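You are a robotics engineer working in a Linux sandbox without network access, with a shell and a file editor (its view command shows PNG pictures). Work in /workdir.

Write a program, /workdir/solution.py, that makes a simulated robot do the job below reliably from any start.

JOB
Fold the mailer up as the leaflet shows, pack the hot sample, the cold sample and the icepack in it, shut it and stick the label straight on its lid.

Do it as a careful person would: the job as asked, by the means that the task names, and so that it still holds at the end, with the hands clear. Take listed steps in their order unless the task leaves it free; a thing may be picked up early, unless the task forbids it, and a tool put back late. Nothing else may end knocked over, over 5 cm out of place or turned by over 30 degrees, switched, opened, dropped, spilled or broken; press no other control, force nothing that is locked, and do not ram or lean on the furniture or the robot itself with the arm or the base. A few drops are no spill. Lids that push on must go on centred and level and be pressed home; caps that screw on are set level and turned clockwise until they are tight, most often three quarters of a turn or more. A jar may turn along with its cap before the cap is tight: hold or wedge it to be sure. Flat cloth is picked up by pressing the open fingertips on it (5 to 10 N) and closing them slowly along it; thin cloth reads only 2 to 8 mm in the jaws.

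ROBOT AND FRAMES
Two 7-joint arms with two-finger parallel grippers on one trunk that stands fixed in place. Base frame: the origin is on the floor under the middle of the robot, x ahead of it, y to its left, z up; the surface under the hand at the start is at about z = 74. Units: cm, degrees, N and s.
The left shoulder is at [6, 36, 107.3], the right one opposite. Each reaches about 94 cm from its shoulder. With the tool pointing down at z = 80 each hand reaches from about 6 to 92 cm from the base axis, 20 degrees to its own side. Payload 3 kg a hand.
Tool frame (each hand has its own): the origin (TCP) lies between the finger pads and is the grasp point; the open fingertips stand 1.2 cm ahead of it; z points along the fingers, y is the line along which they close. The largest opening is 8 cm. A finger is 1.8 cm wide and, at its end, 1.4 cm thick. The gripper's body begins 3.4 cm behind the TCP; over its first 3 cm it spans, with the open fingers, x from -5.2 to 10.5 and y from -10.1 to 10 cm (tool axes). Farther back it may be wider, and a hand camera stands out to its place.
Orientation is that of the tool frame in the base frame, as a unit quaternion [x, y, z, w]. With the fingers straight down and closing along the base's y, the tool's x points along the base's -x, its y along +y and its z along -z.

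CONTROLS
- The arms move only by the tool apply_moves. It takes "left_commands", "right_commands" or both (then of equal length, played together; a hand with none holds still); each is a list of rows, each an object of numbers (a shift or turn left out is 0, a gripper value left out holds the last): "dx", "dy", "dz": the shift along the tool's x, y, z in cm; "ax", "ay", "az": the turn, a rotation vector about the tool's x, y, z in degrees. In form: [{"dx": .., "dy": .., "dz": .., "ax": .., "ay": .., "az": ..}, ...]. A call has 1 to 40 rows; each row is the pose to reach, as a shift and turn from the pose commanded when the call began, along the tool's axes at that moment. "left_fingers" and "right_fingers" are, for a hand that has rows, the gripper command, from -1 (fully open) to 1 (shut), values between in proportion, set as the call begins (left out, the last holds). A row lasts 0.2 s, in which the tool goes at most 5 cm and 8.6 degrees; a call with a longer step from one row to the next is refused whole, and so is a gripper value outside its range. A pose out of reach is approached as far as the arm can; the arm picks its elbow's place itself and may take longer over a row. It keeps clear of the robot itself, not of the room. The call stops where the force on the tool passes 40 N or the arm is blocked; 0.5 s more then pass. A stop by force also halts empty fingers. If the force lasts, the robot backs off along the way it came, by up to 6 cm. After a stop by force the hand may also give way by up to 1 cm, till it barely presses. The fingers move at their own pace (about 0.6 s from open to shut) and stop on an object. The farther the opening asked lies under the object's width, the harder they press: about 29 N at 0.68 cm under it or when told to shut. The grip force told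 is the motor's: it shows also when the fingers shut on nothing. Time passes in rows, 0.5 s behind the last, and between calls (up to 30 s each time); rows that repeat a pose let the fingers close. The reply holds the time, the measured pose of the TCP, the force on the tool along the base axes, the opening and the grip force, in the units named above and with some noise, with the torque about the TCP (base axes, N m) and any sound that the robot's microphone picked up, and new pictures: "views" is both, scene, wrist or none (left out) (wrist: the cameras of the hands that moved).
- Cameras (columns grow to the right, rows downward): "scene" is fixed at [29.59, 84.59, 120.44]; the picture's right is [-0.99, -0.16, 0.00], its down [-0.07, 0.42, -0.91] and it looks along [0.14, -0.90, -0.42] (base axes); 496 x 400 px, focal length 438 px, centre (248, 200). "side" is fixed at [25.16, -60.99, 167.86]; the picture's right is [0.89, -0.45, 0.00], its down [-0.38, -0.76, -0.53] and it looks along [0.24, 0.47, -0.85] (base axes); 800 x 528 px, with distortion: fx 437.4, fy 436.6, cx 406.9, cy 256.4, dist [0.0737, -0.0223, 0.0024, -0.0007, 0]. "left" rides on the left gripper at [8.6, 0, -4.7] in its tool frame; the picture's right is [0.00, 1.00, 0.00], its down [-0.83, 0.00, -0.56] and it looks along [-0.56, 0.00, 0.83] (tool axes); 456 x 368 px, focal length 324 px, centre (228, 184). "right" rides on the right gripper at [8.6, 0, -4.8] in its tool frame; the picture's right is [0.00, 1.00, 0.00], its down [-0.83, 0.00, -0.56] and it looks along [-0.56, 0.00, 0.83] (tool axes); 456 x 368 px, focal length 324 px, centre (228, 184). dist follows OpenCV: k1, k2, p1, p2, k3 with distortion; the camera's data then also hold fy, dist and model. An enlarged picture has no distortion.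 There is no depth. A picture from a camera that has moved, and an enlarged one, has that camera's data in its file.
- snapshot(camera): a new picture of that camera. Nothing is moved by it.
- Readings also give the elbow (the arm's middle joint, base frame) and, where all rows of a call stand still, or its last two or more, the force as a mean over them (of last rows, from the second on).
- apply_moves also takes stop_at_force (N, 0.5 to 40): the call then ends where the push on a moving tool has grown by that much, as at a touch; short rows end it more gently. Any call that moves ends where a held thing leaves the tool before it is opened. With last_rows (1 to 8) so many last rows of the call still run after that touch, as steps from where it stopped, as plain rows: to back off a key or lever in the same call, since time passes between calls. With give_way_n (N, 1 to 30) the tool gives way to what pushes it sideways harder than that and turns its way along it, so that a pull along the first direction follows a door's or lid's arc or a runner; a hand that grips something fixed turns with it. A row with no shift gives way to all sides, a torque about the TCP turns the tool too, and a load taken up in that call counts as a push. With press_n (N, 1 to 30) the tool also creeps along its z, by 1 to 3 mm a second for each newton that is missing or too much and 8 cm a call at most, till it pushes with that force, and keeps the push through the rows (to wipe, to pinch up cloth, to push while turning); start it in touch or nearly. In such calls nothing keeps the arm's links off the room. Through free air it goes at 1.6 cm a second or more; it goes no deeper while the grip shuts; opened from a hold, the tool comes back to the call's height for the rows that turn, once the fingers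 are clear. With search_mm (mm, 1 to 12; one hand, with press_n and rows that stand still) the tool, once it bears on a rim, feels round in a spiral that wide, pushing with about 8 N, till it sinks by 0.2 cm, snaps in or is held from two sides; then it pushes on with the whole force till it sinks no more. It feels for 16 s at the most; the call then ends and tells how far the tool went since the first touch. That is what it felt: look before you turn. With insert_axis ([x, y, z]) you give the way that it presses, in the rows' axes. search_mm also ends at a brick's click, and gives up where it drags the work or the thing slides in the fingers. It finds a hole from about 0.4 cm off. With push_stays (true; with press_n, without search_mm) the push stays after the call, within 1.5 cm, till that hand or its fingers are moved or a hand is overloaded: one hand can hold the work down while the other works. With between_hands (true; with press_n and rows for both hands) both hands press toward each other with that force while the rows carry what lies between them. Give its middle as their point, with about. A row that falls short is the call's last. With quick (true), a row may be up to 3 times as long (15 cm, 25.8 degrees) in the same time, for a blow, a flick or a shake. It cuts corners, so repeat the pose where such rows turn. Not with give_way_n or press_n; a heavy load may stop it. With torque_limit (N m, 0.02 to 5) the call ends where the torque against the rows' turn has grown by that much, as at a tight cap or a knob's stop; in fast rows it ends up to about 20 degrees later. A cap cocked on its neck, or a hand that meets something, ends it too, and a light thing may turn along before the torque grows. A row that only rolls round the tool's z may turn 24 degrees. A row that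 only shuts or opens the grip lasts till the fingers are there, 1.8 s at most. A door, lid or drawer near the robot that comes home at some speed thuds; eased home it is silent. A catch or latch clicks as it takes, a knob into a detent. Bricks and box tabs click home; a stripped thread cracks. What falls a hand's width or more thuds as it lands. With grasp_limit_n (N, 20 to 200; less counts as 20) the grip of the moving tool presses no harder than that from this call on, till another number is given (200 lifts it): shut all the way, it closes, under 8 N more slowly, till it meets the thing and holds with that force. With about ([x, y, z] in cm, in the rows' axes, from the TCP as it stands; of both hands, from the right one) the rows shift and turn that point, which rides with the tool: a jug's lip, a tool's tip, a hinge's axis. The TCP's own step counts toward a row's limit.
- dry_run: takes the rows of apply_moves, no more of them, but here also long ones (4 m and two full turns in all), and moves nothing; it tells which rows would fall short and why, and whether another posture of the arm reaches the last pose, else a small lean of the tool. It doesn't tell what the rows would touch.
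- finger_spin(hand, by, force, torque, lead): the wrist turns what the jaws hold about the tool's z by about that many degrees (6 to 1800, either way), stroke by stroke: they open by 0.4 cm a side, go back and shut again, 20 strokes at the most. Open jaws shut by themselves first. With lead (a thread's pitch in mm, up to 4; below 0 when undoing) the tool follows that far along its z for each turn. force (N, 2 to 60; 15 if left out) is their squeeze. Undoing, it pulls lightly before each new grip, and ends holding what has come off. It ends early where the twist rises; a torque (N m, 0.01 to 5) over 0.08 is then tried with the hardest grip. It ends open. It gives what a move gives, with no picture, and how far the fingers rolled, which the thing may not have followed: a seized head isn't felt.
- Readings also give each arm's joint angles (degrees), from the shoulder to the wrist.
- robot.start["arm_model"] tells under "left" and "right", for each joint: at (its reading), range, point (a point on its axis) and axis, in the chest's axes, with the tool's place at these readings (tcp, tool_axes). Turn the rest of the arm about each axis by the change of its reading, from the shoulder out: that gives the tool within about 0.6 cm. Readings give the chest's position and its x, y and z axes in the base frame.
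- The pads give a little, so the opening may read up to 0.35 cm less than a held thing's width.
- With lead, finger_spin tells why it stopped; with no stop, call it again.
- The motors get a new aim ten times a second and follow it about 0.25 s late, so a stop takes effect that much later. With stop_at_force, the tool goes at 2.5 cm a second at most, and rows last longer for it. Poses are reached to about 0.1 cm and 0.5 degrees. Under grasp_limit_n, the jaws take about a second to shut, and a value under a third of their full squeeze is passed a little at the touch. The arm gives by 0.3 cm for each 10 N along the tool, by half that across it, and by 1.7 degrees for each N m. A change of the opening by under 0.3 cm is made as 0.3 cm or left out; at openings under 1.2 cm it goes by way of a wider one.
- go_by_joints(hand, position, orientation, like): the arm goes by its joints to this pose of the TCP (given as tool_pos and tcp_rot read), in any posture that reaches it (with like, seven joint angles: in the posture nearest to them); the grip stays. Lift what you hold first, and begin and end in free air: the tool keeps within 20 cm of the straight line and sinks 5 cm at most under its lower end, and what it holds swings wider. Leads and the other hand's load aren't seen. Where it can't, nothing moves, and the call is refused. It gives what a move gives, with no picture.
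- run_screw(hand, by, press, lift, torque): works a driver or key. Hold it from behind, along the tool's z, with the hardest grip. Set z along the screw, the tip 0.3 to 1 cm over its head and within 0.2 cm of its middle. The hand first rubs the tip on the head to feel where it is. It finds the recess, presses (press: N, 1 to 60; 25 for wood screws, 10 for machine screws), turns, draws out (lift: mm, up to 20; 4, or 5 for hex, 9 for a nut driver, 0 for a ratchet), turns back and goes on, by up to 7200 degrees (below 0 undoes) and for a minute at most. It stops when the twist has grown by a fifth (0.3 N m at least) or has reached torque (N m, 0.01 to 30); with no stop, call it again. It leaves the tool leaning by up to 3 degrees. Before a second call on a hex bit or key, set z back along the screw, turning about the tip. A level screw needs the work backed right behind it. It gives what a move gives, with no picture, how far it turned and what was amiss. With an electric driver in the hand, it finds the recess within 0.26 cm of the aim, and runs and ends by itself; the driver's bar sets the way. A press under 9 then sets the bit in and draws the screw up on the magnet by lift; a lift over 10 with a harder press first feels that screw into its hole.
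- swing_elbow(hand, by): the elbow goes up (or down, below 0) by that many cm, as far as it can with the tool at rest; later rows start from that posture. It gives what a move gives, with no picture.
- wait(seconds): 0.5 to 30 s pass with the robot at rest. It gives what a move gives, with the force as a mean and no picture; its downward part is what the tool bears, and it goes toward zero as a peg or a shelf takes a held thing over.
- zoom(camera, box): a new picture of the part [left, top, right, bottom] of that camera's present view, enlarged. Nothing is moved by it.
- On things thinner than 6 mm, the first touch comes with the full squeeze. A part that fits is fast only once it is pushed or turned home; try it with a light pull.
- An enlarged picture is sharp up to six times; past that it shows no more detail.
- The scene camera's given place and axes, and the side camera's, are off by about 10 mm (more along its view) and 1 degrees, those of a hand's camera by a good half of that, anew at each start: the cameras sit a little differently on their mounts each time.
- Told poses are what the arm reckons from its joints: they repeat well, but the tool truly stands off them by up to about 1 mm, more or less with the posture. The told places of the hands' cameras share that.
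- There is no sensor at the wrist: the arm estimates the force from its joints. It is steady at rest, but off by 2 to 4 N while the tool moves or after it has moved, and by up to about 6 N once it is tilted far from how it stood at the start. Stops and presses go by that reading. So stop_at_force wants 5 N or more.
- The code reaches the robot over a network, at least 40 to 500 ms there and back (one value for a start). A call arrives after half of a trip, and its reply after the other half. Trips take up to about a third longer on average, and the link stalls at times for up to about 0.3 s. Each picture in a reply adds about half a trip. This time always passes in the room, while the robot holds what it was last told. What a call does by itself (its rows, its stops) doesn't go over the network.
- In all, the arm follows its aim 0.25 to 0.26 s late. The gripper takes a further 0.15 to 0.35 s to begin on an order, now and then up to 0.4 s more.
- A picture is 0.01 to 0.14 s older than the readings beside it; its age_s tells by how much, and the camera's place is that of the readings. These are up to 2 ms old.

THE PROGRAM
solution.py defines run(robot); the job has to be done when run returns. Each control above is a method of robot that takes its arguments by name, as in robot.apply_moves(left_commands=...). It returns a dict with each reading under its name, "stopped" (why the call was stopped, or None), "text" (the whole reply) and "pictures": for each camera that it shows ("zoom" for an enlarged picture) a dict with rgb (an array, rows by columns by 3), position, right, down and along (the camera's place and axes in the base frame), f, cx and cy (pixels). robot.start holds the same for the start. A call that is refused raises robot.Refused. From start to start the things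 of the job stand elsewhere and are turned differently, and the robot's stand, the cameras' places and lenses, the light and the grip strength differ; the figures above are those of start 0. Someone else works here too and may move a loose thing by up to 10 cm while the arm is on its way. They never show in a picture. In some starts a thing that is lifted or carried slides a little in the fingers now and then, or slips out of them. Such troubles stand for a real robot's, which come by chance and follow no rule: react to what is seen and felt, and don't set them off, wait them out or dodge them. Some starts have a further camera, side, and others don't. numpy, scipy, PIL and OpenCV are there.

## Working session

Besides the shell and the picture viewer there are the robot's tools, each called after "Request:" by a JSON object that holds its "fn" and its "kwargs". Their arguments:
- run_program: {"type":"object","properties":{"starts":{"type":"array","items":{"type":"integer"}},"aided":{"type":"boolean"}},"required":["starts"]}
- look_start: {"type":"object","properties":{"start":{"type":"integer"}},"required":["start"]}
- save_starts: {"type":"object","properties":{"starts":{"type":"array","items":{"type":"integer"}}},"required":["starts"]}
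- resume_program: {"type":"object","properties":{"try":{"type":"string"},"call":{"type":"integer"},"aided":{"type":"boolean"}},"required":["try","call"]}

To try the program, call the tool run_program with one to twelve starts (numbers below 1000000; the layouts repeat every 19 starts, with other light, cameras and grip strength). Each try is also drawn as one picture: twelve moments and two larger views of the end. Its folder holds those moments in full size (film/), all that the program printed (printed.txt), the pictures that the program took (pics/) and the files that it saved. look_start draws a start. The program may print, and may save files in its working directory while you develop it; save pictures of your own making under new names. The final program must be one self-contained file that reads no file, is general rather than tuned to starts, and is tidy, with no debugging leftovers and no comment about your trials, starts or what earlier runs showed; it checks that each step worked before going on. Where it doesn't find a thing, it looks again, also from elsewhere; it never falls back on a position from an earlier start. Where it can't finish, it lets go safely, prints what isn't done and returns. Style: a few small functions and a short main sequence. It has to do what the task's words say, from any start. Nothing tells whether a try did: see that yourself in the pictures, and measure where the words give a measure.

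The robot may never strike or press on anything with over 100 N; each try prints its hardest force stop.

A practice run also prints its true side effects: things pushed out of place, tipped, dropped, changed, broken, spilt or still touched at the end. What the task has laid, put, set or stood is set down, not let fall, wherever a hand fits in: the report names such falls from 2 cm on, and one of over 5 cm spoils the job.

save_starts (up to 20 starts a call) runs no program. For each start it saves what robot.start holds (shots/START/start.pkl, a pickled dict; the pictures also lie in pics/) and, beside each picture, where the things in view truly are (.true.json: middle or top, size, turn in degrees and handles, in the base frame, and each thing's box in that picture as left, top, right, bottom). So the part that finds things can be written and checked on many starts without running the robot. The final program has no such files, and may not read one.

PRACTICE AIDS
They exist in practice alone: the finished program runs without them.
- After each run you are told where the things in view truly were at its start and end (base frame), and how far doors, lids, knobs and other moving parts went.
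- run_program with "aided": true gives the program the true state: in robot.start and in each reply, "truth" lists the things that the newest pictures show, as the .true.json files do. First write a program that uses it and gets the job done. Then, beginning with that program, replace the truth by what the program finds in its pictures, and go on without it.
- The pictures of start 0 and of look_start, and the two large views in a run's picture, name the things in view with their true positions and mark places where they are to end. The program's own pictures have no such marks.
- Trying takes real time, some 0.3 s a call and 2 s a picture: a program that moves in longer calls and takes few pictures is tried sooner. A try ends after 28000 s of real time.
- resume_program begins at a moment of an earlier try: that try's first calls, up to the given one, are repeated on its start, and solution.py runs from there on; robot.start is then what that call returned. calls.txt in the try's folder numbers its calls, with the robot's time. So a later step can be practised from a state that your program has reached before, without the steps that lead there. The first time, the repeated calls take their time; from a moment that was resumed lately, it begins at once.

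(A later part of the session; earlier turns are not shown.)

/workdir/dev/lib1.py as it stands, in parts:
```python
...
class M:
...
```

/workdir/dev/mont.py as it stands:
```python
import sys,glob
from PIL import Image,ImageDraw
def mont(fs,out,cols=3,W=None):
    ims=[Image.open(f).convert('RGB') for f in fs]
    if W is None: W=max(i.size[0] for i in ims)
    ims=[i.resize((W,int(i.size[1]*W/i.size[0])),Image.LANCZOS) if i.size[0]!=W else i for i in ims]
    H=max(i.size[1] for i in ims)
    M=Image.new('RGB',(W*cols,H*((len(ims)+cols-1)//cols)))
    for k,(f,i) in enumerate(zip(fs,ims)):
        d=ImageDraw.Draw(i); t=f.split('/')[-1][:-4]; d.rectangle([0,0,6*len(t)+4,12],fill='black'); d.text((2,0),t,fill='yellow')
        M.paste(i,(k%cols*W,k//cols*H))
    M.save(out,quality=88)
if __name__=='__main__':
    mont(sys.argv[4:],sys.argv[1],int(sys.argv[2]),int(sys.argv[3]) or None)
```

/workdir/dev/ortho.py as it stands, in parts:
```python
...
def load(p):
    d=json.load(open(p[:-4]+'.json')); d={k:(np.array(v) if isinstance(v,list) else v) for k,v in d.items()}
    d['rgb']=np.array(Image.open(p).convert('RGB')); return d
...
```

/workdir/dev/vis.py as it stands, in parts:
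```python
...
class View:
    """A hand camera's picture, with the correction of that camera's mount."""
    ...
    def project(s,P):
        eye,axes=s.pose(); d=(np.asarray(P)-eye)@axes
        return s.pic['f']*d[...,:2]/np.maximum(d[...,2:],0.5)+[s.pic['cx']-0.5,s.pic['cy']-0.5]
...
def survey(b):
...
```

View /tmp/a.jpg

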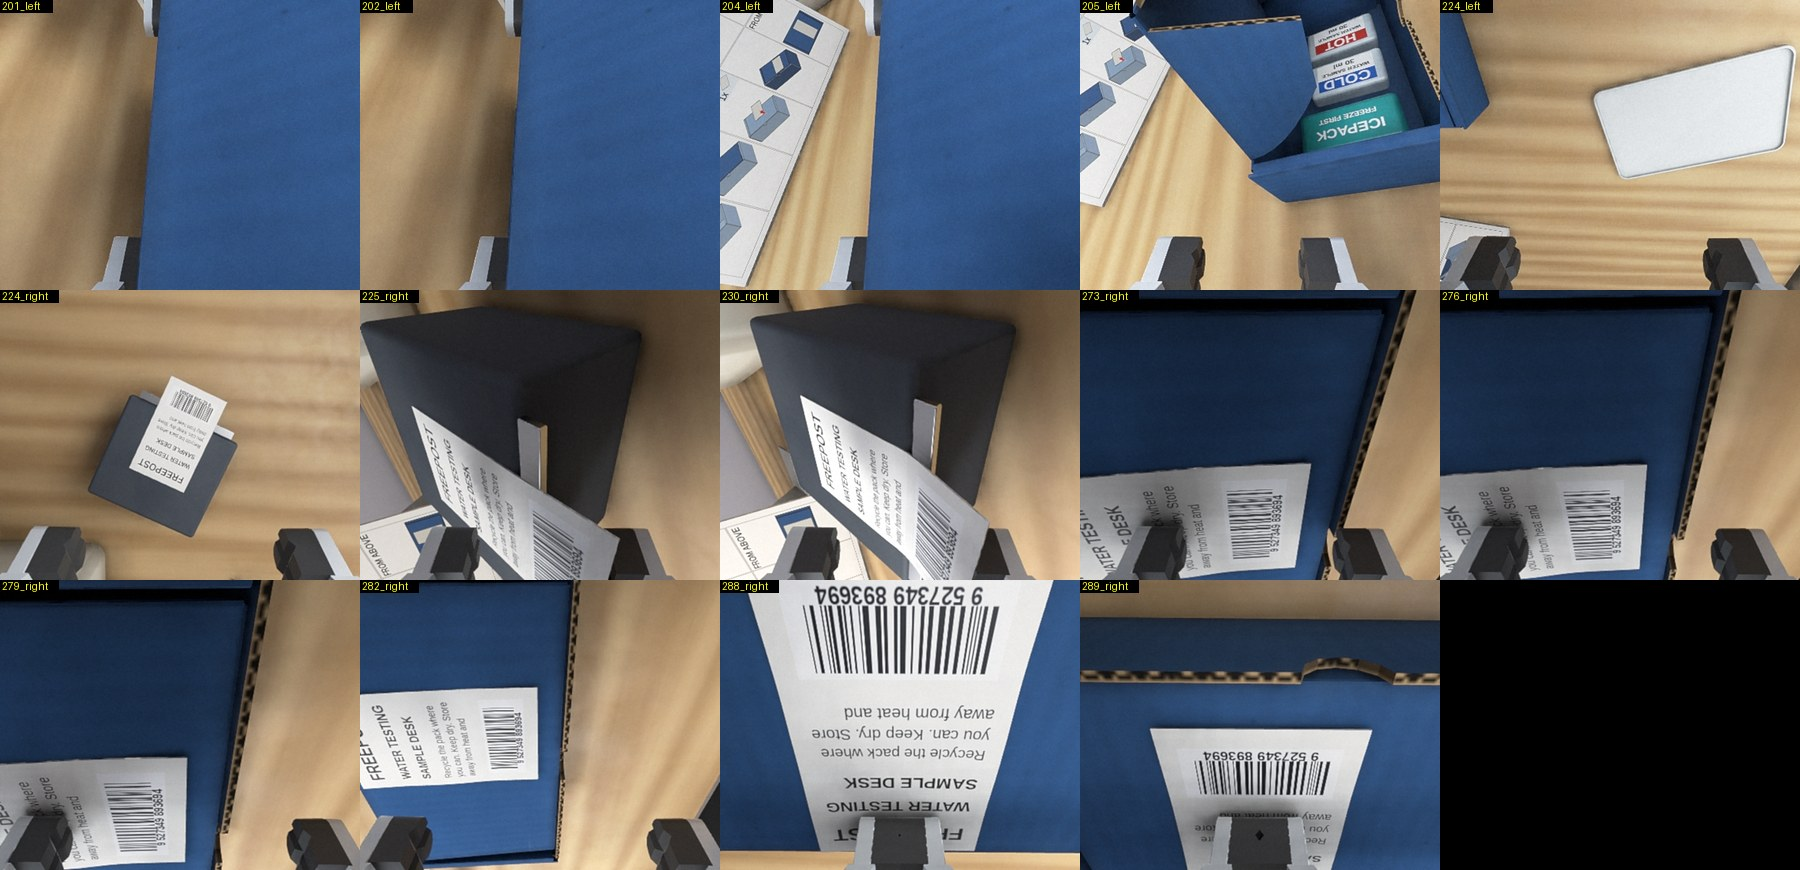

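```bash
cd /workdir; for r in 074 076 077 081 082; do echo "== $r"; cut -c1-230 runs/${r}_start16/printed.txt | grep -v TEXT | head -42; done
```

```text
== 074
survey [38.46 -7.35  1.83  0.23 -0.08  0.09 -0.08  0.18 -0.77 -0.18  0.04  0.43 -0.11  0.11 -0.83] 0.11752728389421144 975
shoved tip [12.64 13.95  0.12] F [0.  0.3 1.7] Fo [0.5 0.4 0.2] 0.0 (array([ 0.1, -0.8,  0.1]), -91.0, 0)   [24, 26, 5, 142, -12, 12, 41]
[32.38 -2.74 -0.04]
closed tip [-7.98  6.89  5.95] F [ 6.2 -1.3  2.3] Fo [-3.3  0.3 11.5] 0.28 (array([0.3, 0. , 2.2]), -90.0, 12) B=6.9 F=30.8 lid=4.4  [64, 12, 7, 156, -97, 44, 73]
swung tip [16.82  6.98  9.9 ] F [ 4.   1.  15.2] Fo [-1.9  0.7 -1.4] 0.28 (array([9.3, 0.2, 4.2]), -90.0, 140) B=138.3 F=5.9 Low=-3.3 lid=2.0  [34, 47, -8, 86, 27, 99, -74]
down tip [-5.92  6.96  4.02] F [0.2 0.9 2.9] Fo [-1.4  0.5 -0.2] 0.28 (array([0. , 0.1, 0.3]), -90.0, 1) B=59.7 F=87.6  [48, 15, 6, 158, -13, 7, -24]
[38.1  0.2 74. ] 0.0
STOPPED stopped in row 8 (right hand): the arm was blocked; the commanded pose is now the measured one
['stopped in row 8 (right hand): the arm was blocked; the commanded pose is now the measured one']
ABORT
== 076
resumed /workdir/runs/074_start16/state.pkl
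STOPPED stopped in row 2 (right hand): the arm was blocked; the commanded pose is now the measured one
['stopped in row 2 (right hand): the arm was blocked; the commanded pose is now the measured one']
ABORT
== 077
resumed /workdir/runs/074_start16/state.pkl
time_s: 69.1
left_tool_pos: [32.14, 7.0, 77.8]
left_tcp_rot: [0.709, 0.705, 0.0, 0.001]
left_wrist_force: [2.1, 0.9, 2.8]
left_wrist_torque: [0.0, 0.11, -0.02]
left_opening: 0.28
left_gripper_force: 31.8
left_joint angles: [38.6, 16.4, 6.4, 155.6, -12.7, 8.2, -33.1]
left_elbow: [18.47, 24.8, 135.29]
right_tool_pos: [41.82, -23.36, 90.17]
right_tcp_rot: [-0.396, 0.907, 0.103, 0.103]
right_wrist_force: [-0.9, 0.4, -0.4]
right_wrist_torque: [0.05, -0.13, 0.04]
right_opening: 3.0
right_gripper_force: 0.1
right_joint angles: [81.9, -35.2, -81.5, 162.5, -51.0, 25.0, 0.1]
right_elbow: [11.69, -54.2, 133.79]
the right forearm leant on something, up to 15 N
chest position: [-0.0, 0.01, 107.31]
chest axes: [[1.0, 0.0, 0.0], [0.0, 1.0, -0.0001], [0.0, 0.0001, 1.0]]
stops so far: 1
reset [24, -8, -6, 154, -2, 35, -71] [9.72, -35.4, 139.69]
back ear tip [ 4.46 -5.66  2.57] F [-0.5 -1.2  0.1] Fo [0.7 1.8 0.8] 3.0 (array([0.1, 0.1, 0.2]), -89.0, 0) B=62.1 F=88.9 Rbe=148.9  [50, 24, -8, 140, 12, 17, 32]
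front ear tip [-2.54 -7.65  2.58] F [ 0.6 -0.1  0. ] Fo [0.7 1.  2.1] 0.0 (array([0. , 0. , 0.2]), -90.0, 0) B=63.3 F=89.1 Rbe=75.8 Rfe=151.0  [52, 18, -6, 152, 11, 11, 36]
off tip [ -3.65 -13.5    9.6 ] F [-1.5 -0.5 -0.9] Fo [0.  0.3 2.4] 0.0 (array([0. , 0. , 0.2]), -90.0, 0) F=89.0 Rbe=75.8 Rfe=77.0  [51, -2, -13, 163, -1, 19, 39]
[42.  -0.1 74. ] 0.0
reset [31, -14, -6, 160, -3, 34, -63] [6.8, -36.6, 139.89]
pinch tip [-5.86 -5.97  4.02] F [-3.1  0.6  1. ] Fo [0.3 0.2 8.2] 0.28 (array([0.1, 0. , 0.1]), -90.0, 0) B=63.6 F=89.7 Rbe=75.8 Rfe=77.0  [54, 17, -8, 147, 105, 23, -146]
[42.1 -0.1 74. ] 0.0
reset [15, -2, 0, 147, 0, 36, -75] [12.7, 34.09, 139.19]
back ear tip [4.49 5.73 2.64] F [-0.2  1.3  1.1] Fo [-3.3  0.7 10.3] 2.96 (array([0.1, 0. , 0.1]), -90.0, 0) B=60.6 F=89.5 Lbe=150.2 Rbe=75.8 Rfe=76.9  [47, 27, -9, 134, 11, 20, 29]
front ear tip [-2.55  7.64  2.57] F [0.8 2.7 1.1] Fo [-2.8  0.3  8.6] 0.0 (array([ 0.3, -0.2,  0.2]), -91.0, 0) B=60.4 F=88.9 Lbe=76.9 Lfe=154.5 Rbe=75.8 Rfe=76.9  [47, 20, -5, 147, 9, 13, 34]
off tip [-3.76 13.66  9.52] F [-0.2  0.4 -0.2] Fo [-2.7 -0.9  9.4] 0.0 (array([ 0.2, -0.1,  0.1]), -91.0, 0) F=89.1 Lbe=76.9 Lfe=78.8 Rbe=75.8 Rfe=76.9  [45, 2, -10, 157, 2, 20, 34]
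[ears] t=None ([42.3, -0.2, 74.1], -91.0, 0) B=60 F=89 Lfe=79 Rbe=76 Rfe=77 | flat: Liw,Lwing,Riw,Row,Rwt
== 081
resumed /workdir/runs/080_start16/state.pkl
o 55 tip [ -3.82 -20.55   7.81] F [-0.5 -0.1 -1.6] Fo [-1.6  0.4  0.9] 7.56 (array([ 0. , -0.1,  0.2]), -89.0, 86) B=86.3 F=86.5 Riw=4.7 Row=57.1 Rwt=5.9  
o 90 tip [ -3.5  -14.79  10.84] F [-0.7 -2.  -1. ] Fo [-9.2  0.5  0.9] 7.56 (array([ 0. , -0.1,  0.2]), -89.0, 87) B=87.8 F=87.1 Riw=6.1 Row=90.4 Rwt=8.1  
150 tip [-0.33 -8.63  6.59] F [-1.5  0.6  0.8] Fo [-7.7  0.6 -0.4] 7.58 (array([ 0. , -0.1,  0.1]), -89.0, 87) F=87.3 Riw=11.5 Row=90.4 Rwt=47.5  
planted tip [-0.48 -7.75  5.67] F [ 1.9 -1.9 -0.2] Fo [-8.3  4.7 -1.6] 7.62 (array([ 0.,  0., -0.]), -90.0, 87) B=87.8 F=87.4 Riw=10.8 Row=90.4  
w 6.6 tip [-0.49 -7.76  5.04] F [ 0.6 -3.3 -0.4] Fo [-9.6  7.1 -0.1] 6.68 (array([ 0.,  0., -0.]), -90.0, 87) B=87.8 F=87.5 Riw=11.1 Row=90.4  
w 5.7 tip [-0.49 -7.82  4.24] F [ 0.4 -2.7 -0.8] Fo [-8.8  6.8 -0.4] 5.76 (array([ 0. ,  0.1, -0. ]), -90.0, 87) B=87.8 F=87.5 Riw=10.4 Row=90.4  
STOPPED stopped in row 2 (right hand): the held thing left the tool; the commanded pose is now the measured one
w 4.7 tip [-0.51 -8.11  3.56] F [-0.2 -3.4 -1. ] Fo [-8.9  7.7 -0.7] 4.68 (array([ 0. ,  0.1, -0. ]), -90.0, 87) B=87.8 F=87.5 Riw=22.4 Row=90.4  
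w 3.7 tip [-0.51 -8.59  2.93] F [-0.9  1.3  0.5] Fo [-8.9  5.5 -2.1] 3.72 (array([ 0. ,  0.1, -0.1]), -90.0, 87) B=87.8 F=87.5 Riw=38.0 Row=90.4 Rwt=99.5  
w 2.8 tip [-0.5  -9.06  2.61] F [-0.1  1.5 -0.2] Fo [-7.6  4.  -1.2] 2.78 (array([ 0. ,  0. , -0.1]), -91.0, 87) B=87.8 F=87.5 Riw=51.4 Row=90.4 Rwt=99.4  
w 2.0 tip [-0.51 -9.4   2.55] F [-0.   1.2  1.5] Fo [-7.8  5.1 -1.6] 2.12 (array([ 0. ,  0. , -0.1]), -91.0, 87) B=87.9 F=87.5 Riw=61.5 Row=89.7 Rwt=98.6  
shut tip [-0.5  -9.61  2.69] F [ 0.7  6.1 -0.2] Fo [-11.5   3.3   1.4] 1.92 (array([ 0. , -0.1, -0.1]), -91.0, 88) B=87.9 F=87.8 Riw=68.2 Row=89.1 Rwt=94.3  
twist tip [ -0.51 -10.08   2.72] F [ 0.4 -0.5 -2.1] Fo [-12.1   1.9  -2.8] 0.96 (array([ 0. , -0.1, -0.2]), -91.0, 87) B=88.0 F=88.4 Riw=109.1 Row=89.9 Rwt=69.4  
lean -5 tip [ -0.5  -10.13   2.8 ] F [ 2.1 -3.7  1.4] Fo [-11.7   2.9  -2.1] 1.0 (array([ 0. ,  0. , -0.1]), -91.0, 88) B=87.9 F=88.1 Riw=100.9 Row=90.4 Rwt=79.5 ['heard: click, click'] 
lean -10 tip [ -0.5  -10.12   2.74] F [ 0.2 -6.1  3. ] Fo [-11.6   5.1  -2.9] 1.12 (array([ 0. ,  0.1, -0.1]), -91.0, 88) B=87.9 F=88.2 Riw=99.5 Row=90.4 Rwt=80.9  
lean -14 tip [ -0.5  -10.14   2.76] F [ 0.7 -8.5  2.9] Fo [-11.7   6.3  -2.3] 1.26 (array([ 0. ,  0.1, -0.1]), -91.0, 88) B=88.0 F=88.3 Riw=97.8 Row=90.4 Rwt=82.6  
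out tip [-0.46 -9.88  8.28] F [ 0.   1.9 -1.7] Fo [-8.5  4.3  0.8] 2.98 (array([ 0. ,  0.1, -0.1]), -91.0, 88) F=88.4 Riw=96.5 Row=89.6 Rwt=82.8  
[rolled] t=None ([37.0, 0.1, 80.0], -91.0, 88) B=89 F=88 Low=90 Lwt=83 Rfe=90 Riw=96 Row=90 Rwt=83 | flat: lid,Rwing
== 082
resumed /workdir/runs/081_start16/state.pkl
reset [19, -24, -6, 154, -3, 49, 16] [1.3, -38.5, 139.5]
stood tip [-5.83  6.01  4.  ] F [-1.2  1.7  5.8] Fo [-0.9  1.  -1. ] 0.28 (array([ 0.2, -0.1,  0.2]), -90.0, 1) B=89.0  [33, 20, 8, 142, 99, 20, -146]
[46.1 -0.1 74. ] 0.0
STOPPED stopped in row 15 (left hand): the force on the tool passed its limit at 40 N (the readings are from after the stop); the commanded pose is now the measured one
['stopped in row 15 (left hand): the force on the tool passed its limit at 40 N (the readings are from after the stop); the commanded pose is now the measured one']
ABORT
```

```bash
cd /workdir; for r in 084 086 087 088 090 093; do echo "== $r"; cut -c1-200 runs/${r}_start16/printed.txt | grep -v TEXT | grep -v "^mailer" | head -36; done
```

```text
== 084
resumed /workdir/runs/082_start16/state.pkl
pinch tip [ 5.88 -2.69 21.13] F [-1.6 -0.4 -0.7] Fo [-0.8  1.4 13.6] 0.28 (array([ 0.2, -0.1,  0.2]), -90.0, 0) B=89.5 Lwt=82.8 lid=1.5  [42, 8, -9, 129, 28, 36, -78]
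turned tip [11.05 -2.62 15.6 ] F [ 0.1 -2.3  1. ] Fo [-0.4  1.2 11.3] 0.28 (array([ 0.2, -0.1,  0.1]), -90.0, 0) B=87.6 Lwt=82.8 lid=-40.9 tuck=118.8  [7, 22, 30, 136, -158, 56, 75]
back tip [10.66 -2.63 18.54] F [-0.2  0.8  0.7] Fo [-1.5  2.8 12.5] 0.28 (array([ 0.2, -0.1,  0.1]), -90.0, 0) B=89.9 Lwt=82.8 lid=-34.6 tuck=70.6  [11, 18, 13, 124, -102, 0, 29]
off tip [ 6.55 -2.64 23.62] F [-1.7 -0.6 -2.3] Fo [ 1.2  2.4 11.1] 5.02 (array([ 0.2, -0.1,  0.2]), -90.0, 0) B=89.3 Lwt=82.9 lid=-19.8 tuck=60.7  [12, 5, 15, 136, -78, -1, 8]
[46.2 -0.1 74. ] 0.0 -19.7 60.6
in tip [ 0.11 -5.12  2.58] F [2.2 1.1 1.8] Fo [-1.1 -0.4  1. ] 3.92 (array([0. , 0. , 0.1]), -90.0, 0) B=89.4 Lwt=82.9 lid=-19.7 Rwt=82.8  [40, 32, 5, 128, 3, 8, 41]
out tip [-1.41 14.99  8.43] F [-0.2 -0.7  1. ] Fo [-2.   1.5 -0.4] 4.6 (array([0. , 0. , 0.1]), -90.0, 0) B=89.4 Lwt=82.9 lid=-19.7 tuck=60.6  [8, 10, 22, 154, 22, 6, 7]
in tip [ 0.11 -0.05  2.08] F [0.2 2.7 4.8] Fo [-0.7  0.2  0. ] 3.92 (array([0. , 0. , 0.1]), -90.0, 0) B=89.4 Lwt=82.9 lid=-19.7 Rwt=82.8  [33, 30, 7, 129, -25, 17, 63]
out tip [-1.44 15.03  8.42] F [0.4 1.2 0.4] Fo [ 0.1 -0.5  0.7] 4.62 (array([0. , 0. , 0.1]), -90.0, 0) B=89.4 Lwt=82.9 lid=-19.7 tuck=60.6  [17, 10, 10, 152, -17, 14, 43]
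in tip [0.14 5.02 2.7 ] F [1.2 0.  4.3] Fo [-1.6  0.2 -1.4] 4.32 (array([0. , 0. , 0.1]), -90.0, 0) B=89.4 Lwt=82.9 lid=-19.7 Rwt=82.8  [27, 28, 11, 131, -37, 28, 71]
out tip [-1.46 15.04  8.43] F [1.1 1.  1. ] Fo [-1.3  0.5 -1. ] 5.02 (array([0. , 0. , 0.1]), -90.0, 0) B=89.4 Lwt=82.9 lid=-19.7 tuck=60.6  [18, 10, 11, 147, -33, 26, 59]
[46.2 -0.1 74. ] 0.0 [('hot sample', array([ 0.1, -5.3,  1.1]), 0.0), ('cold sample', array([ 0.1, -0.4,  1.1]), 0.0), ('icepack', array([0.1, 5.1, 1.1]), 0.0)]
reset [22, 26, -23, 125, 68, 76, 53] [26.29, 31.3, 132.5]
reset [22, 26, -23, 125, 68, 76, 53] [26.29, -31.51, 132.51]
pinch tip [ 5.91 12.21 12.34] F [0.2 2.  0.1] Fo [-2.5  1.3 -2. ] 0.28 (array([ 2.5,  0. , -1.5]), -90.0, 0) Lwt=82.9 Rwt=82.8  [27, 26, -18, 124, 75, 70, 57]
pinch tip [  5.92 -12.25  12.32] F [-2.5  1.3 -2. ] Fo [0.2 2.  0.1] 0.26 (array([ 2.5,  0. , -1.5]), -90.0, 0) Lwt=82.9 Rwt=82.8  [27, 26, -18, 124, 75, 70, 57]
turned tip [ 3.23 10.7  12.31] F [1.5 1.9 2. ] Fo [ 0.6 -1.7 -2.8] 0.28 (array([ 2.5,  0. , -1.5]), -90.0, 0) Lwing=61.4 Lwt=82.9 lid=-19.7 Rwing=62.0 Rwt=82.8  [47, 14, -13, 133, 140, 8, 54]
turned tip [  3.19 -10.62  12.34] F [ 0.6 -1.7 -2.8] Fo [1.5 1.9 2. ] 0.28 (array([ 2.5,  0. , -1.5]), -90.0, 0) Lwing=61.4 Lwt=82.9 lid=-19.7 Rwing=62.0 Rwt=82.8  [47, 14, -13, 133, 140, 7, 54]
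rest tip [ 6.37 15.78 13.15] F [-0.5  2.2 -1.2] Fo [-1.8  1.1 -2.4] 4.92 (array([ 2.2,  0.1, -1.6]), -89.0, 0) B=89.9 Lwing=29.3 Lwt=82.9 lid=-15.1 Rwing=29.5 Rwt=82.8 tuck=60.6  [24, 28, -22, 124, 80
rest tip [  6.39 -15.8   13.17] F [-1.8  1.1 -2.4] Fo [-0.5  2.2 -1.2] 4.9 (array([ 2.2,  0.1, -1.6]), -89.0, 0) B=89.9 Lwing=29.3 Lwt=82.9 lid=-15.1 Rwing=29.5 Rwt=82.8 tuck=60.6  [24, 28, -22, 124, 
90 tip [ 3.64  9.82 13.09] F [0.1 3.9 0.3] Fo [-2.1 -0.1 -2.1] 4.9 (array([ 2.1,  0.1, -1.6]), -88.0, 0) Lwing=91.7 Lwt=82.9 lid=-16.9 Rwing=88.3 Rwt=82.8 tuck=60.6  [28, 24, -18, 129, 84, 74, 51]
90 tip [ 3.6  -9.73 13.09] F [-2.1 -0.1 -2.1] Fo [0.1 3.9 0.3] 4.9 (array([ 2.1,  0.1, -1.6]), -88.0, 0) Lwing=91.7 Lwt=82.9 lid=-16.9 Rwing=88.3 Rwt=82.8 tuck=60.6  [28, 24, -18, 129, 84, 75, 51]
120 tip [ 4.21  7.35 13.11] F [-0.6  3.8  0.6] Fo [-2.3 -0.1 -1.9] 4.92 (array([ 2.1, -0.3, -1.7]), -88.0, 0) B=89.9 Lwing=125.3 Lwt=82.9 lid=-16.8 Rwing=125.1 Rwt=82.8 tuck=60.6  [29, 26, -16, 127, 8
120 tip [ 4.18 -7.36 13.13] F [-2.3 -0.1 -1.9] Fo [-0.6  3.8  0.6] 4.92 (array([ 2.1, -0.3, -1.7]), -88.0, 0) B=89.9 Lwing=125.3 Lwt=82.9 lid=-16.8 Rwing=125.1 Rwt=82.8 tuck=60.6  [29, 25, -16, 127, 8
3.2 tip [ 4.43  6.6  13.12] F [0.4 3.2 1. ] Fo [-0.3  0.4 -1. ] 3.22 (array([ 2.4,  0. , -1.6]), -90.0, 0) B=89.8 Lwing=135.3 Lwt=82.9 lid=-20.4 Rwing=136.4 Rwt=82.8 tuck=60.6  [30, 26, -16, 126, 87, 
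3.2 tip [ 4.42 -6.6  13.1 ] F [-0.3  0.4 -1. ] Fo [0.4 3.2 1. ] 3.22 (array([ 2.4,  0. , -1.6]), -90.0, 0) B=89.8 Lwing=135.3 Lwt=82.9 lid=-20.4 Rwing=136.4 Rwt=82.8 tuck=60.6  [29, 26, -16, 126, 87, 
2.0 tip [ 5.03  6.28 13.05] F [ 0.2  1.  -0.3] Fo [-1.1  0.5 -1.4] 2.04 (array([ 2.5,  0. , -1.5]), -90.0, 0) B=89.7 Lwing=152.1 Lwt=82.9 lid=-19.6 Rwing=153.1 Rwt=82.9 tuck=60.5  [29, 27, -15, 125, 8
2.0 tip [ 5.04 -6.27 13.07] F [-1.1  0.5 -1.4] Fo [ 0.2  1.  -0.3] 2.0 (array([ 2.5,  0. , -1.5]), -90.0, 0) B=89.7 Lwing=152.1 Lwt=82.9 lid=-19.6 Rwing=153.1 Rwt=82.9 tuck=60.5  [29, 27, -15, 125, 87
1.2 tip [ 5.35  6.31 13.04] F [ 1.6  1.8 -0.9] Fo [-2.2  0.4 -3. ] 1.08 (array([ 2.3,  0. , -1.5]), -90.0, 0) B=89.7 Lwing=166.4 Lwt=82.9 lid=-19.2 Rwing=167.2 Rwt=82.9 tuck=60.5  [29, 27, -15, 124, 8
1.2 tip [ 5.31 -6.28 13.05] F [-2.2  0.4 -3. ] Fo [ 1.6  1.8 -0.9] 1.04 (array([ 2.3,  0. , -1.5]), -90.0, 0) B=89.7 Lwing=166.4 Lwt=82.9 lid=-19.2 Rwing=167.2 Rwt=82.9 tuck=60.5  [29, 28, -15, 124, 8
105 tip [ 3.74  8.52 13.13] F [-0.6  1.7 -0.2] Fo [-1.2  1.  -2.8] 4.88 (array([ 1.4, -0.1, -1.9]), -92.0, 0) Lwing=104.4 Lwt=82.9 lid=-20.1 Rwing=114.0 Rwt=82.9 tuck=60.5  [28, 24, -16, 128, 86, 73, 
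105 tip [ 3.73 -8.49 13.14] F [-1.2  1.  -2.8] Fo [-0.6  1.7 -0.2] 4.96 (array([ 1.4, -0.1, -1.9]), -92.0, 0) Lwing=104.4 Lwt=82.9 lid=-20.1 Rwing=114.0 Rwt=82.9 tuck=60.5  [28, 24, -16, 128, 85, 74, 
[wings] t=None ([45.0, -0.2, 74.1], -92.0, 0) B=90 Liw=96 Lwing=104 Low=90 Lwt=83 lid=-20 Riw=96 Rwing=114 Row=90 Rwt=83 tuck=60 | flat: 
== 086
resumed /workdir/runs/085_start16/state.pkl
back tip [ 4.83  6.33 13.02] F [-0.8  4.7  4.5] Fo [-1.5 -0.4 -1.6] 0.66 (array([0. , 0. , 0.1]), -90.0, 0) B=90.9 Lwing=172.0 Lwt=82.9 lid=5.8 Rwing=172.0 Rwt=82.9 tuck=60.5  [33, 20, -14, 135, 100, 
released tip [ 3.46 12.58 12.87] F [0.6 0.6 2.2] Fo [-2.4  1.  -2.2] 3.56 (array([0. , 0. , 0.1]), -90.0, 0) Lwing=101.8 Lwt=82.9 Rwing=101.9 Rwt=82.9  [28, 17, -18, 140, 95, 66, 18]
span [np.float64(6.4941197053709665), np.float64(6.003248293196626), np.float64(5.388081320555733), np.float64(4.7911453017285695), np.float64(4.198506085257864)]
over tip [ 5.07  6.17 20.56] F [0.5 2.9 0.3] Fo [-1.6  1.9 -1.5] 6.46 (array([0. , 0. , 0.1]), -90.0, 0) B=90.7 Lwing=101.8 Lwt=82.9 lid=5.8 Rwing=101.9 Rwt=82.9 tuck=60.5  [29, 15, -15, 130, 82, 73, 
lowered tip [-0.43  6.26 14.6 ] F [1.5 1.9 2.5] Fo [-0.8  0.5  0.8] 6.48 (array([-0.1,  0. ,  0.1]), -90.0, 0) B=91.2 Lwing=101.6 Lwt=82.9 lid=31.8 Rwing=101.7 Rwt=82.9 tuck=70.8  [32, 18, -16, 137, 8
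80 tip [-0.54  6.21 14.14] F [2.2 0.8 3. ] Fo [-3.2  2.1 -1.6] 5.98 (array([-0.2,  0. ,  0.1]), -90.0, 0) B=91.2 Lwing=101.6 Lwt=82.9 lid=32.5 Rwing=101.7 Rwt=82.9 tuck=85.5  [33, 17, -16, 138, 89, 70
95 tip [-0.55  6.25 13.73] F [0.9 1.1 1.5] Fo [-3.2  0.6 -1.2] 5.4 (array([-0.2,  0. ,  0.1]), -90.0, 0) B=91.2 Lwing=101.6 Lwt=82.9 lid=33.4 Rwing=101.7 Rwt=82.9 tuck=99.5  [33, 17, -15, 139, 91, 68,
108 tip [-0.47  6.29 13.4 ] F [-0.3  3.7  1. ] Fo [-1.8 -0.7  0.2] 4.84 (array([-0.1,  0. ,  0.1]), -90.0, 0) B=91.2 Lwing=101.6 Lwt=82.9 lid=34.4 Rwing=101.6 Rwt=82.9 tuck=110.8  [34, 16, -15, 140, 9
120 tip [-0.29  6.23 13.33] F [1.4 0.9 6. ] Fo [-1.1  0.8 -1.3] 4.34 (array([0.1, 0. , 0.1]), -90.0, 0) B=91.2 Lwing=101.5 Lwt=82.9 lid=35.3 Rwing=101.6 Rwt=82.9 tuck=115.2  [34, 16, -15, 141, 95, 65,
35 tip [-1.9   6.2  11.34] F [0.6 1.  5.9] Fo [-1.3  0.7 -0.5] 4.28 (array([0.2, 0. , 0.1]), -90.0, 0) Lwing=101.5 Lwt=83.0 lid=52.1 Rwing=101.6 Rwt=83.0 tuck=115.2  [35, 16, -13, 145, 106, 62, 13]
STOPPED stopped in row 3 (left hand): the held thing left the tool; the commanded pose is now the measured one
STOPPED stopped in row 4 (right hand): the held thing left the tool; the commanded pose is now the measured one
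22 tip [-2.7   6.21  9.26] F [1.9 0.6 2.6] Fo [-3.3  0.  -0.3] 4.28 (array([0.5, 0. , 0.1]), -90.0, 0) Lwing=101.5 Lwt=83.0 lid=67.0 Rwing=101.6 Rwt=83.0 tuck=115.2  [35, 18, -12, 147, 116, 62, -5]
['stopped in row 4 (right hand): the held thing left the tool; the commanded pose is now the measured one']
ABORT
== 087
resumed /workdir/runs/086_start16/state.pkl
span [np.float64(6.4941197053709665), np.float64(6.003248293196626), np.float64(5.388081320555733), np.float64(4.7911453017285695), np.float64(4.198506085257864)]
open tip [-3.55  6.26  8.81] F [0.2 1.8 1.1] Fo [-2.1  1.5 -2. ] 5.48 (array([0. , 0. , 0.1]), -90.0, 0) Lwing=101.5 Lwt=83.0 lid=70.2 Rwing=101.6 Rwt=83.1 tuck=103.1  [34, 19, -11, 147, 114, 63, -2]
open tip [-4.33  6.23  8.7 ] F [ 1.1  2.2 -1.3] Fo [-1.4  1.2 -0.9] 7.0 (array([-0.4,  0. ,  0.1]), -89.0, 0) B=91.2 Lwing=101.5 Lwt=83.0 lid=73.1 Rwing=101.6 Rwt=83.1 tuck=102.1  [34, 19, -11, 147, 1
pressed tip [-4.64  6.22  6.8 ] F [1.3 2.2 4.5] Fo [-2.5  0.4  0.6] 7.0 (array([-0.4,  0. ,  0.1]), -89.0, 0) Lwing=101.5 Lwt=83.0 lid=91.1 Rwing=101.6 Rwt=83.1 tuck=88.5  [33, 23, -11, 145, 110, 64, 
off tip [-2.86 16.31 11.77] F [1.1 0.1 0.5] Fo [-2.8  0.  -1.7] 7.0 (array([-0.4,  0. ,  0.1]), -89.0, 0) B=91.2 Lwing=101.5 Lwt=83.0 lid=91.1 Rwing=101.6 Rwt=83.1 tuck=88.5  [24, 13, -19, 149, 89, 69
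[shut] t=None None B=91 F=89 Liw=96 Lwing=102 Low=90 Lwt=83 lid=91 Riw=96 Rwing=102 Row=90 Rwt=83 tuck=88 | flat: 
label {'name': 'label', 'centre': [46.2, -41.2, 81.5], 'size': [6.0, 10.0, 0.0], 'yaw': -115.0, 'tilt': 0, 'foot_top_z': [81.4, 81.6]}
sample tray {'name': 'sample tray', 'centre': [54.6, 37.1, 74.4], 'size': [15.0, 24.0, 0.9], 'yaw': 15.0, 'tilt': 0, 'foot_top_z': [74.0, 74.9]}
label feeder {'name': 'label feeder', 'centre': [49.2, -42.6, 77.7], 'size': [12.0, 11.8, 7.5], 'yaw': -115.0, 'tilt': 0, 'foot_top_z': [74.0, 81.5]}
sample box leaflet {'name': 'sample box leaflet', 'centre': [80.9, -15.8, 87.3], 'size': [42.0, 19.3, 26.5], 'yaw': -105.0, 'tilt': 0, 'foot_top_z': [74.0, 100.5]}
== 088
resumed /workdir/runs/087_start16/state.pkl
[17.0, 4.3, -23.0, 123.8, -1.0, 81.5, -6.3] [16.42, -36.21, 138.22]
30 every row is in reach
60 right hand would fall short: row 1 (row 1: joint 4 at its end (1 is at the shoulder); short by 3.0 cm and 24.0 degrees; no clear posture reaches the last pose from here; it does with the tool turne
80 right hand would fall short: row 1 (row 1: the arm would meet the robot's body; short by 1.8 cm and 12.0 degrees; no clear posture reaches the last pose from here; it does with the tool turned by [
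[12.3, -12.6, -0.3, 160.3, -45.1, 37.7, 119.5] [7.2, -35.8, 139.9]
{'name': 'label', 'centre': [46.2, -41.2, 81.5], 'size': [6.0, 10.0, 0.0], 'yaw': -115.0, 'tilt': 0, 'foot_top_z': [81.4, 81.6]}
{'name': 'label feeder', 'centre': [49.2, -42.6, 77.7], 'size': [12.0, 11.8, 7.5], 'yaw': -115.0, 'tilt': 0, 'foot_top_z': [74.0, 81.5]}
== 090
resumed /workdir/runs/089_start16/state.pkl
above 0.04 [-1.3, -1.3, -1.1] [1.0, 0.5, 1.6] [34.0, 10.0, 9.0, 140.0, -101.0, 30.0, 44.0] [(array([ 1.88, -2.02, 11.7 ]), -89.0, 54, [6.0, 10.0, 0.0])]
touch 0.04 [-0.5, -1.7, -2.4] [0.6, 0.9, 1.1] [35.0, 12.0, 9.0, 140.0, -104.0, 31.0, 48.0] [(array([ 1.28, -2.02, 10.2 ]), -89.0, 48, [6.0, 10.0, 0.0])]
7 0.04 [-1.0, -1.0, -0.6] [0.5, 1.2, 1.6] [36.0, 15.0, 10.0, 140.0, -107.0, 34.0, 54.0] [(array([ 0.58, -2.01,  8.8 ]), -89.0, 25, [6.0, 10.0, 0.0])]
4 0.04 [-2.3, -1.1, -0.9] [0.7, 0.7, 1.1] [39.0, 17.0, 8.0, 140.0, -109.0, 34.0, 58.0] [(array([ 0.38, -2.  ,  8.1 ]), -89.0, 9, [6.0, 10.0, 0.0])]
STOPPED stopped in row 12 (left hand): the force on the tool passed its limit at 40 N (the readings are from after the stop) (hand on the other arm); the commanded pose is now the measured one
STOPPED stopped in row 38 (left hand): the force on the tool passed its limit at 40 N (the readings are from after the stop) (hand on the other arm); the commanded pose is now the measured one
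dab 0.04 [-2.6, -1.3, -2.9] [0.9, 2.0, 1.0] [39.0, 18.0, 8.0, 140.0, -113.0, 34.0, 61.0] [(array([ 0.27, -2.4 ,  7.7 ]), -88.0, 2, [6.0, 10.0, 0.0])]
['stopped in row 38 (left hand): the force on the tool passed its limit at 40 N (the readings are from after the stop) (hand on the other arm); the commanded pose is now the measured one']
ABORT
== 093
resumed /workdir/runs/090_start16/state.pkl
upright 4.16 [-0.6, 0.6, -0.1] [0.4, 1.9, 1.3] [7.0, 25.0, 32.0, 133.0, -21.0, 30.0, -36.0] [(array([ 0.57, -2.11,  7.2 ]), -89.0, 5, [6.0, 10.0, 0.0])]
pinned 4.16 [-3.1, -0.7, 9.4] [0.1, 1.6, 1.3] [6.0, 26.0, 33.0, 131.0, -19.0, 33.0, -38.0] [(array([ 0.88, -2.01,  7.  ]), -89.0, 2, [6.0, 10.0, 0.0])]
5.5 5.42 [-1.2, 1.7, 8.4] [0.9, 1.0, 1.0] [6.0, 25.0, 33.0, 132.0, -20.0, 31.0, -37.0] [(array([ 0.78, -2.01,  6.5 ]), -89.0, 2, [6.0, 10.0, 0.0])]
6.8 6.8 [-2.4, 0.5, 8.6] [0.6, 0.9, 1.1] [7.0, 24.0, 32.0, 134.0, -21.0, 30.0, -35.0] [(array([ 0.88, -2.01,  6.5 ]), -89.0, 2, [6.0, 10.0, 0.0])]
8 7.98 [0.3, -0.5, 6.3] [0.2, 0.2, 1.0] [8.0, 23.0, 31.0, 136.0, -22.0, 28.0, -33.0] [(array([ 0.98, -2.01,  6.5 ]), -89.0, 2, [6.0, 10.0, 0.0])]
off 8.0 [0.6, 0.1, -0.3] [0.8, -0.3, 1.0] [3.0, 16.0, 38.0, 136.0, -13.0, 34.0, -39.0] [(array([ 0.88, -2.01,  6.5 ]), -89.0, 2, [6.0, 10.0, 0.0])]
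[46.6 -0.1 74. ] 1.1457628381751022
dab tip [ 4.09 -1.97  6.65] F [-4.7 -2.8 13.5] Fo [1.  1.1 0.7] 0.0 (array([0. , 0. , 0.2]), -89.0, 1) B=90.7 Liw=96.0 Lwing=101.5 Lwt=83.3 lid=91.5 Riw=95.8 Rwing=101.5 Rwt=83.5 tuck=88.1  [22, 27, 1
STOPPED stopped in row 8 (right hand): the force on the tool passed its limit at 40 N (the readings are from after the stop); the commanded pose is now the measured one
dab tip [-0.1  -2.04  6.47] F [-1.7  0.   0. ] Fo [0.9 0.6 1. ] 0.0 (array([ 0.1, -0. ,  0.1]), -89.0, 0) B=90.8 Liw=95.9 Lwing=101.4 Lwt=83.4 lid=91.5 Riw=95.8 Rwing=101.5 Rwt=83.5 tuck=88.1  [23, 24
['stopped in row 8 (right hand): the force on the tool passed its limit at 40 N (the readings are from after the stop); the commanded pose is now the measured one']
ABORT
```

```bash
cd /workdir; cat > /tmp/col.py <<'E'
import pickle,numpy as np,sys,cv2
exec(open('dev/lib0.py').read()); exec(open('dev/lib1.py').read()); exec(open('dev/vis.py').read())
CAL=pickle.load(open('/tmp/cal.pkl','rb')); out={}
for s,(x,mt) in CAL.items():
    D=pickle.load(open(f'runs/094_start{s}/survey.pkl','rb')); T=D['truth']
    for k in range(3):
      for h in mt:
        v=View(D['pics'][k][h],mt[h])
        def add(name,n,z,pts):
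            m=M(T[n]['centre'],T[n]['yaw'],z)
            for p in pts:
                q=v.project(m.p(*p,0))
                if 3<q[0]<452 and 3<q[1]<270: out.setdefault(name,[]).append(v.rgb[int(q[1]):int(q[1])+2,int(q[0]):int(q[0])+2].reshape(-1,3).mean(0))
        if k==2:
            add('red','hot sample',76.1,[(-2.8,0.9),(1.2,0.9),(3.2,0)]); add('blue','cold sample',76.1,[(-3.1,0.9),(3.2,0)]); add('teal','icepack',76.1,[(-3.3,0),(3.3,-1),(0,-1.6)])
            add('body','hot sample',76.1,[(-3,-1.3),(1.4,-1.4)])
        add('label','label',81.5,[(2.7,0),(-2.7,-3),(0,4.6)]); add('feeder','label',81.5,[(4.5,0),(-4.5,3),(0,7)])
        add('tray','sample tray',74.4,[(6,0),(-6,3),(6,-8)]); add('card','mailer',74.2,[(0,0),(14,0),(0,14)]); add('wood','mailer',74,[(17,18),(-17,18),(20,-9),(-20,-9)])
for n,a in out.items():
    a=np.array(a); S=a.sum(1)+30; f=lambda x:np.percentile(x,[2,10,50,90,98]).round(2)
    print(n.ljust(7),len(a),'B-R',f((a[:,2]-a[:,0])/S),'R-G',f((a[:,0]-a[:,1])/S),'B-G',f((a[:,2]-a[:,1])/S),'min',f(a.min(1)).astype(int))
E
python3 /tmp/col.py; python3 dev/mont.py /tmp/a.jpg 5 360 $(ls runs/089_start16/pics/*right.png | tail -5) $(ls runs/090_start16/pics/*right.png | head -5)
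```

```text
tray    60 B-R [-0.01  0.    0.01  0.01  0.01] R-G [-0.02 -0.02 -0.01  0.    0.01] B-G [-0.01 -0.01  0.    0.01  0.01] min [164 171 205 231 237]
card    109 B-R [0.2  0.21 0.23 0.25 0.25] R-G [-0.11 -0.11 -0.1  -0.09 -0.08] B-G [0.12 0.12 0.13 0.15 0.15] min [46 51 61 77 85]
wood    110 B-R [-0.17 -0.16 -0.14 -0.1  -0.  ] R-G [0.01 0.04 0.06 0.07 0.08] B-G [-0.1  -0.09 -0.08 -0.06  0.01] min [ 47  82 108 135 140]
label   58 B-R [-0.02 -0.01  0.    0.02  0.02] R-G [-0.01 -0.01 -0.    0.01  0.01] B-G [-0.   -0.    0.    0.01  0.02] min [152 183 208 231 251]
feeder  50 B-R [0.03 0.04 0.05 0.07 0.08] R-G [-0.03 -0.03 -0.02 -0.01 -0.  ] B-G [0.02 0.02 0.03 0.05 0.05] min [44 51 62 75 84]
red     29 B-R [-0.37 -0.36 -0.28 -0.19 -0.03] R-G [0.03 0.2  0.27 0.35 0.36] B-G [-0.02 -0.02 -0.01  0.01  0.01] min [ 47  56  81 132 199]
blue    20 B-R [0.03 0.19 0.27 0.32 0.34] R-G [-0.12 -0.11 -0.09 -0.06 -0.02] B-G [0.01 0.12 0.18 0.22 0.22] min [ 45  62  82 125 211]
teal    30 B-R [0.15 0.16 0.22 0.25 0.26] R-G [-0.26 -0.25 -0.22 -0.15 -0.13] B-G [-0.01 -0.01  0.    0.02  0.02] min [ 41  49  76 114 126]
body    17 B-R [-0.01 -0.    0.01  0.01  0.02] R-G [-0.02 -0.01 -0.01  0.01  0.01] B-G [-0.01 -0.    0.    0.01  0.01] min [183 196 230 254 254]
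```

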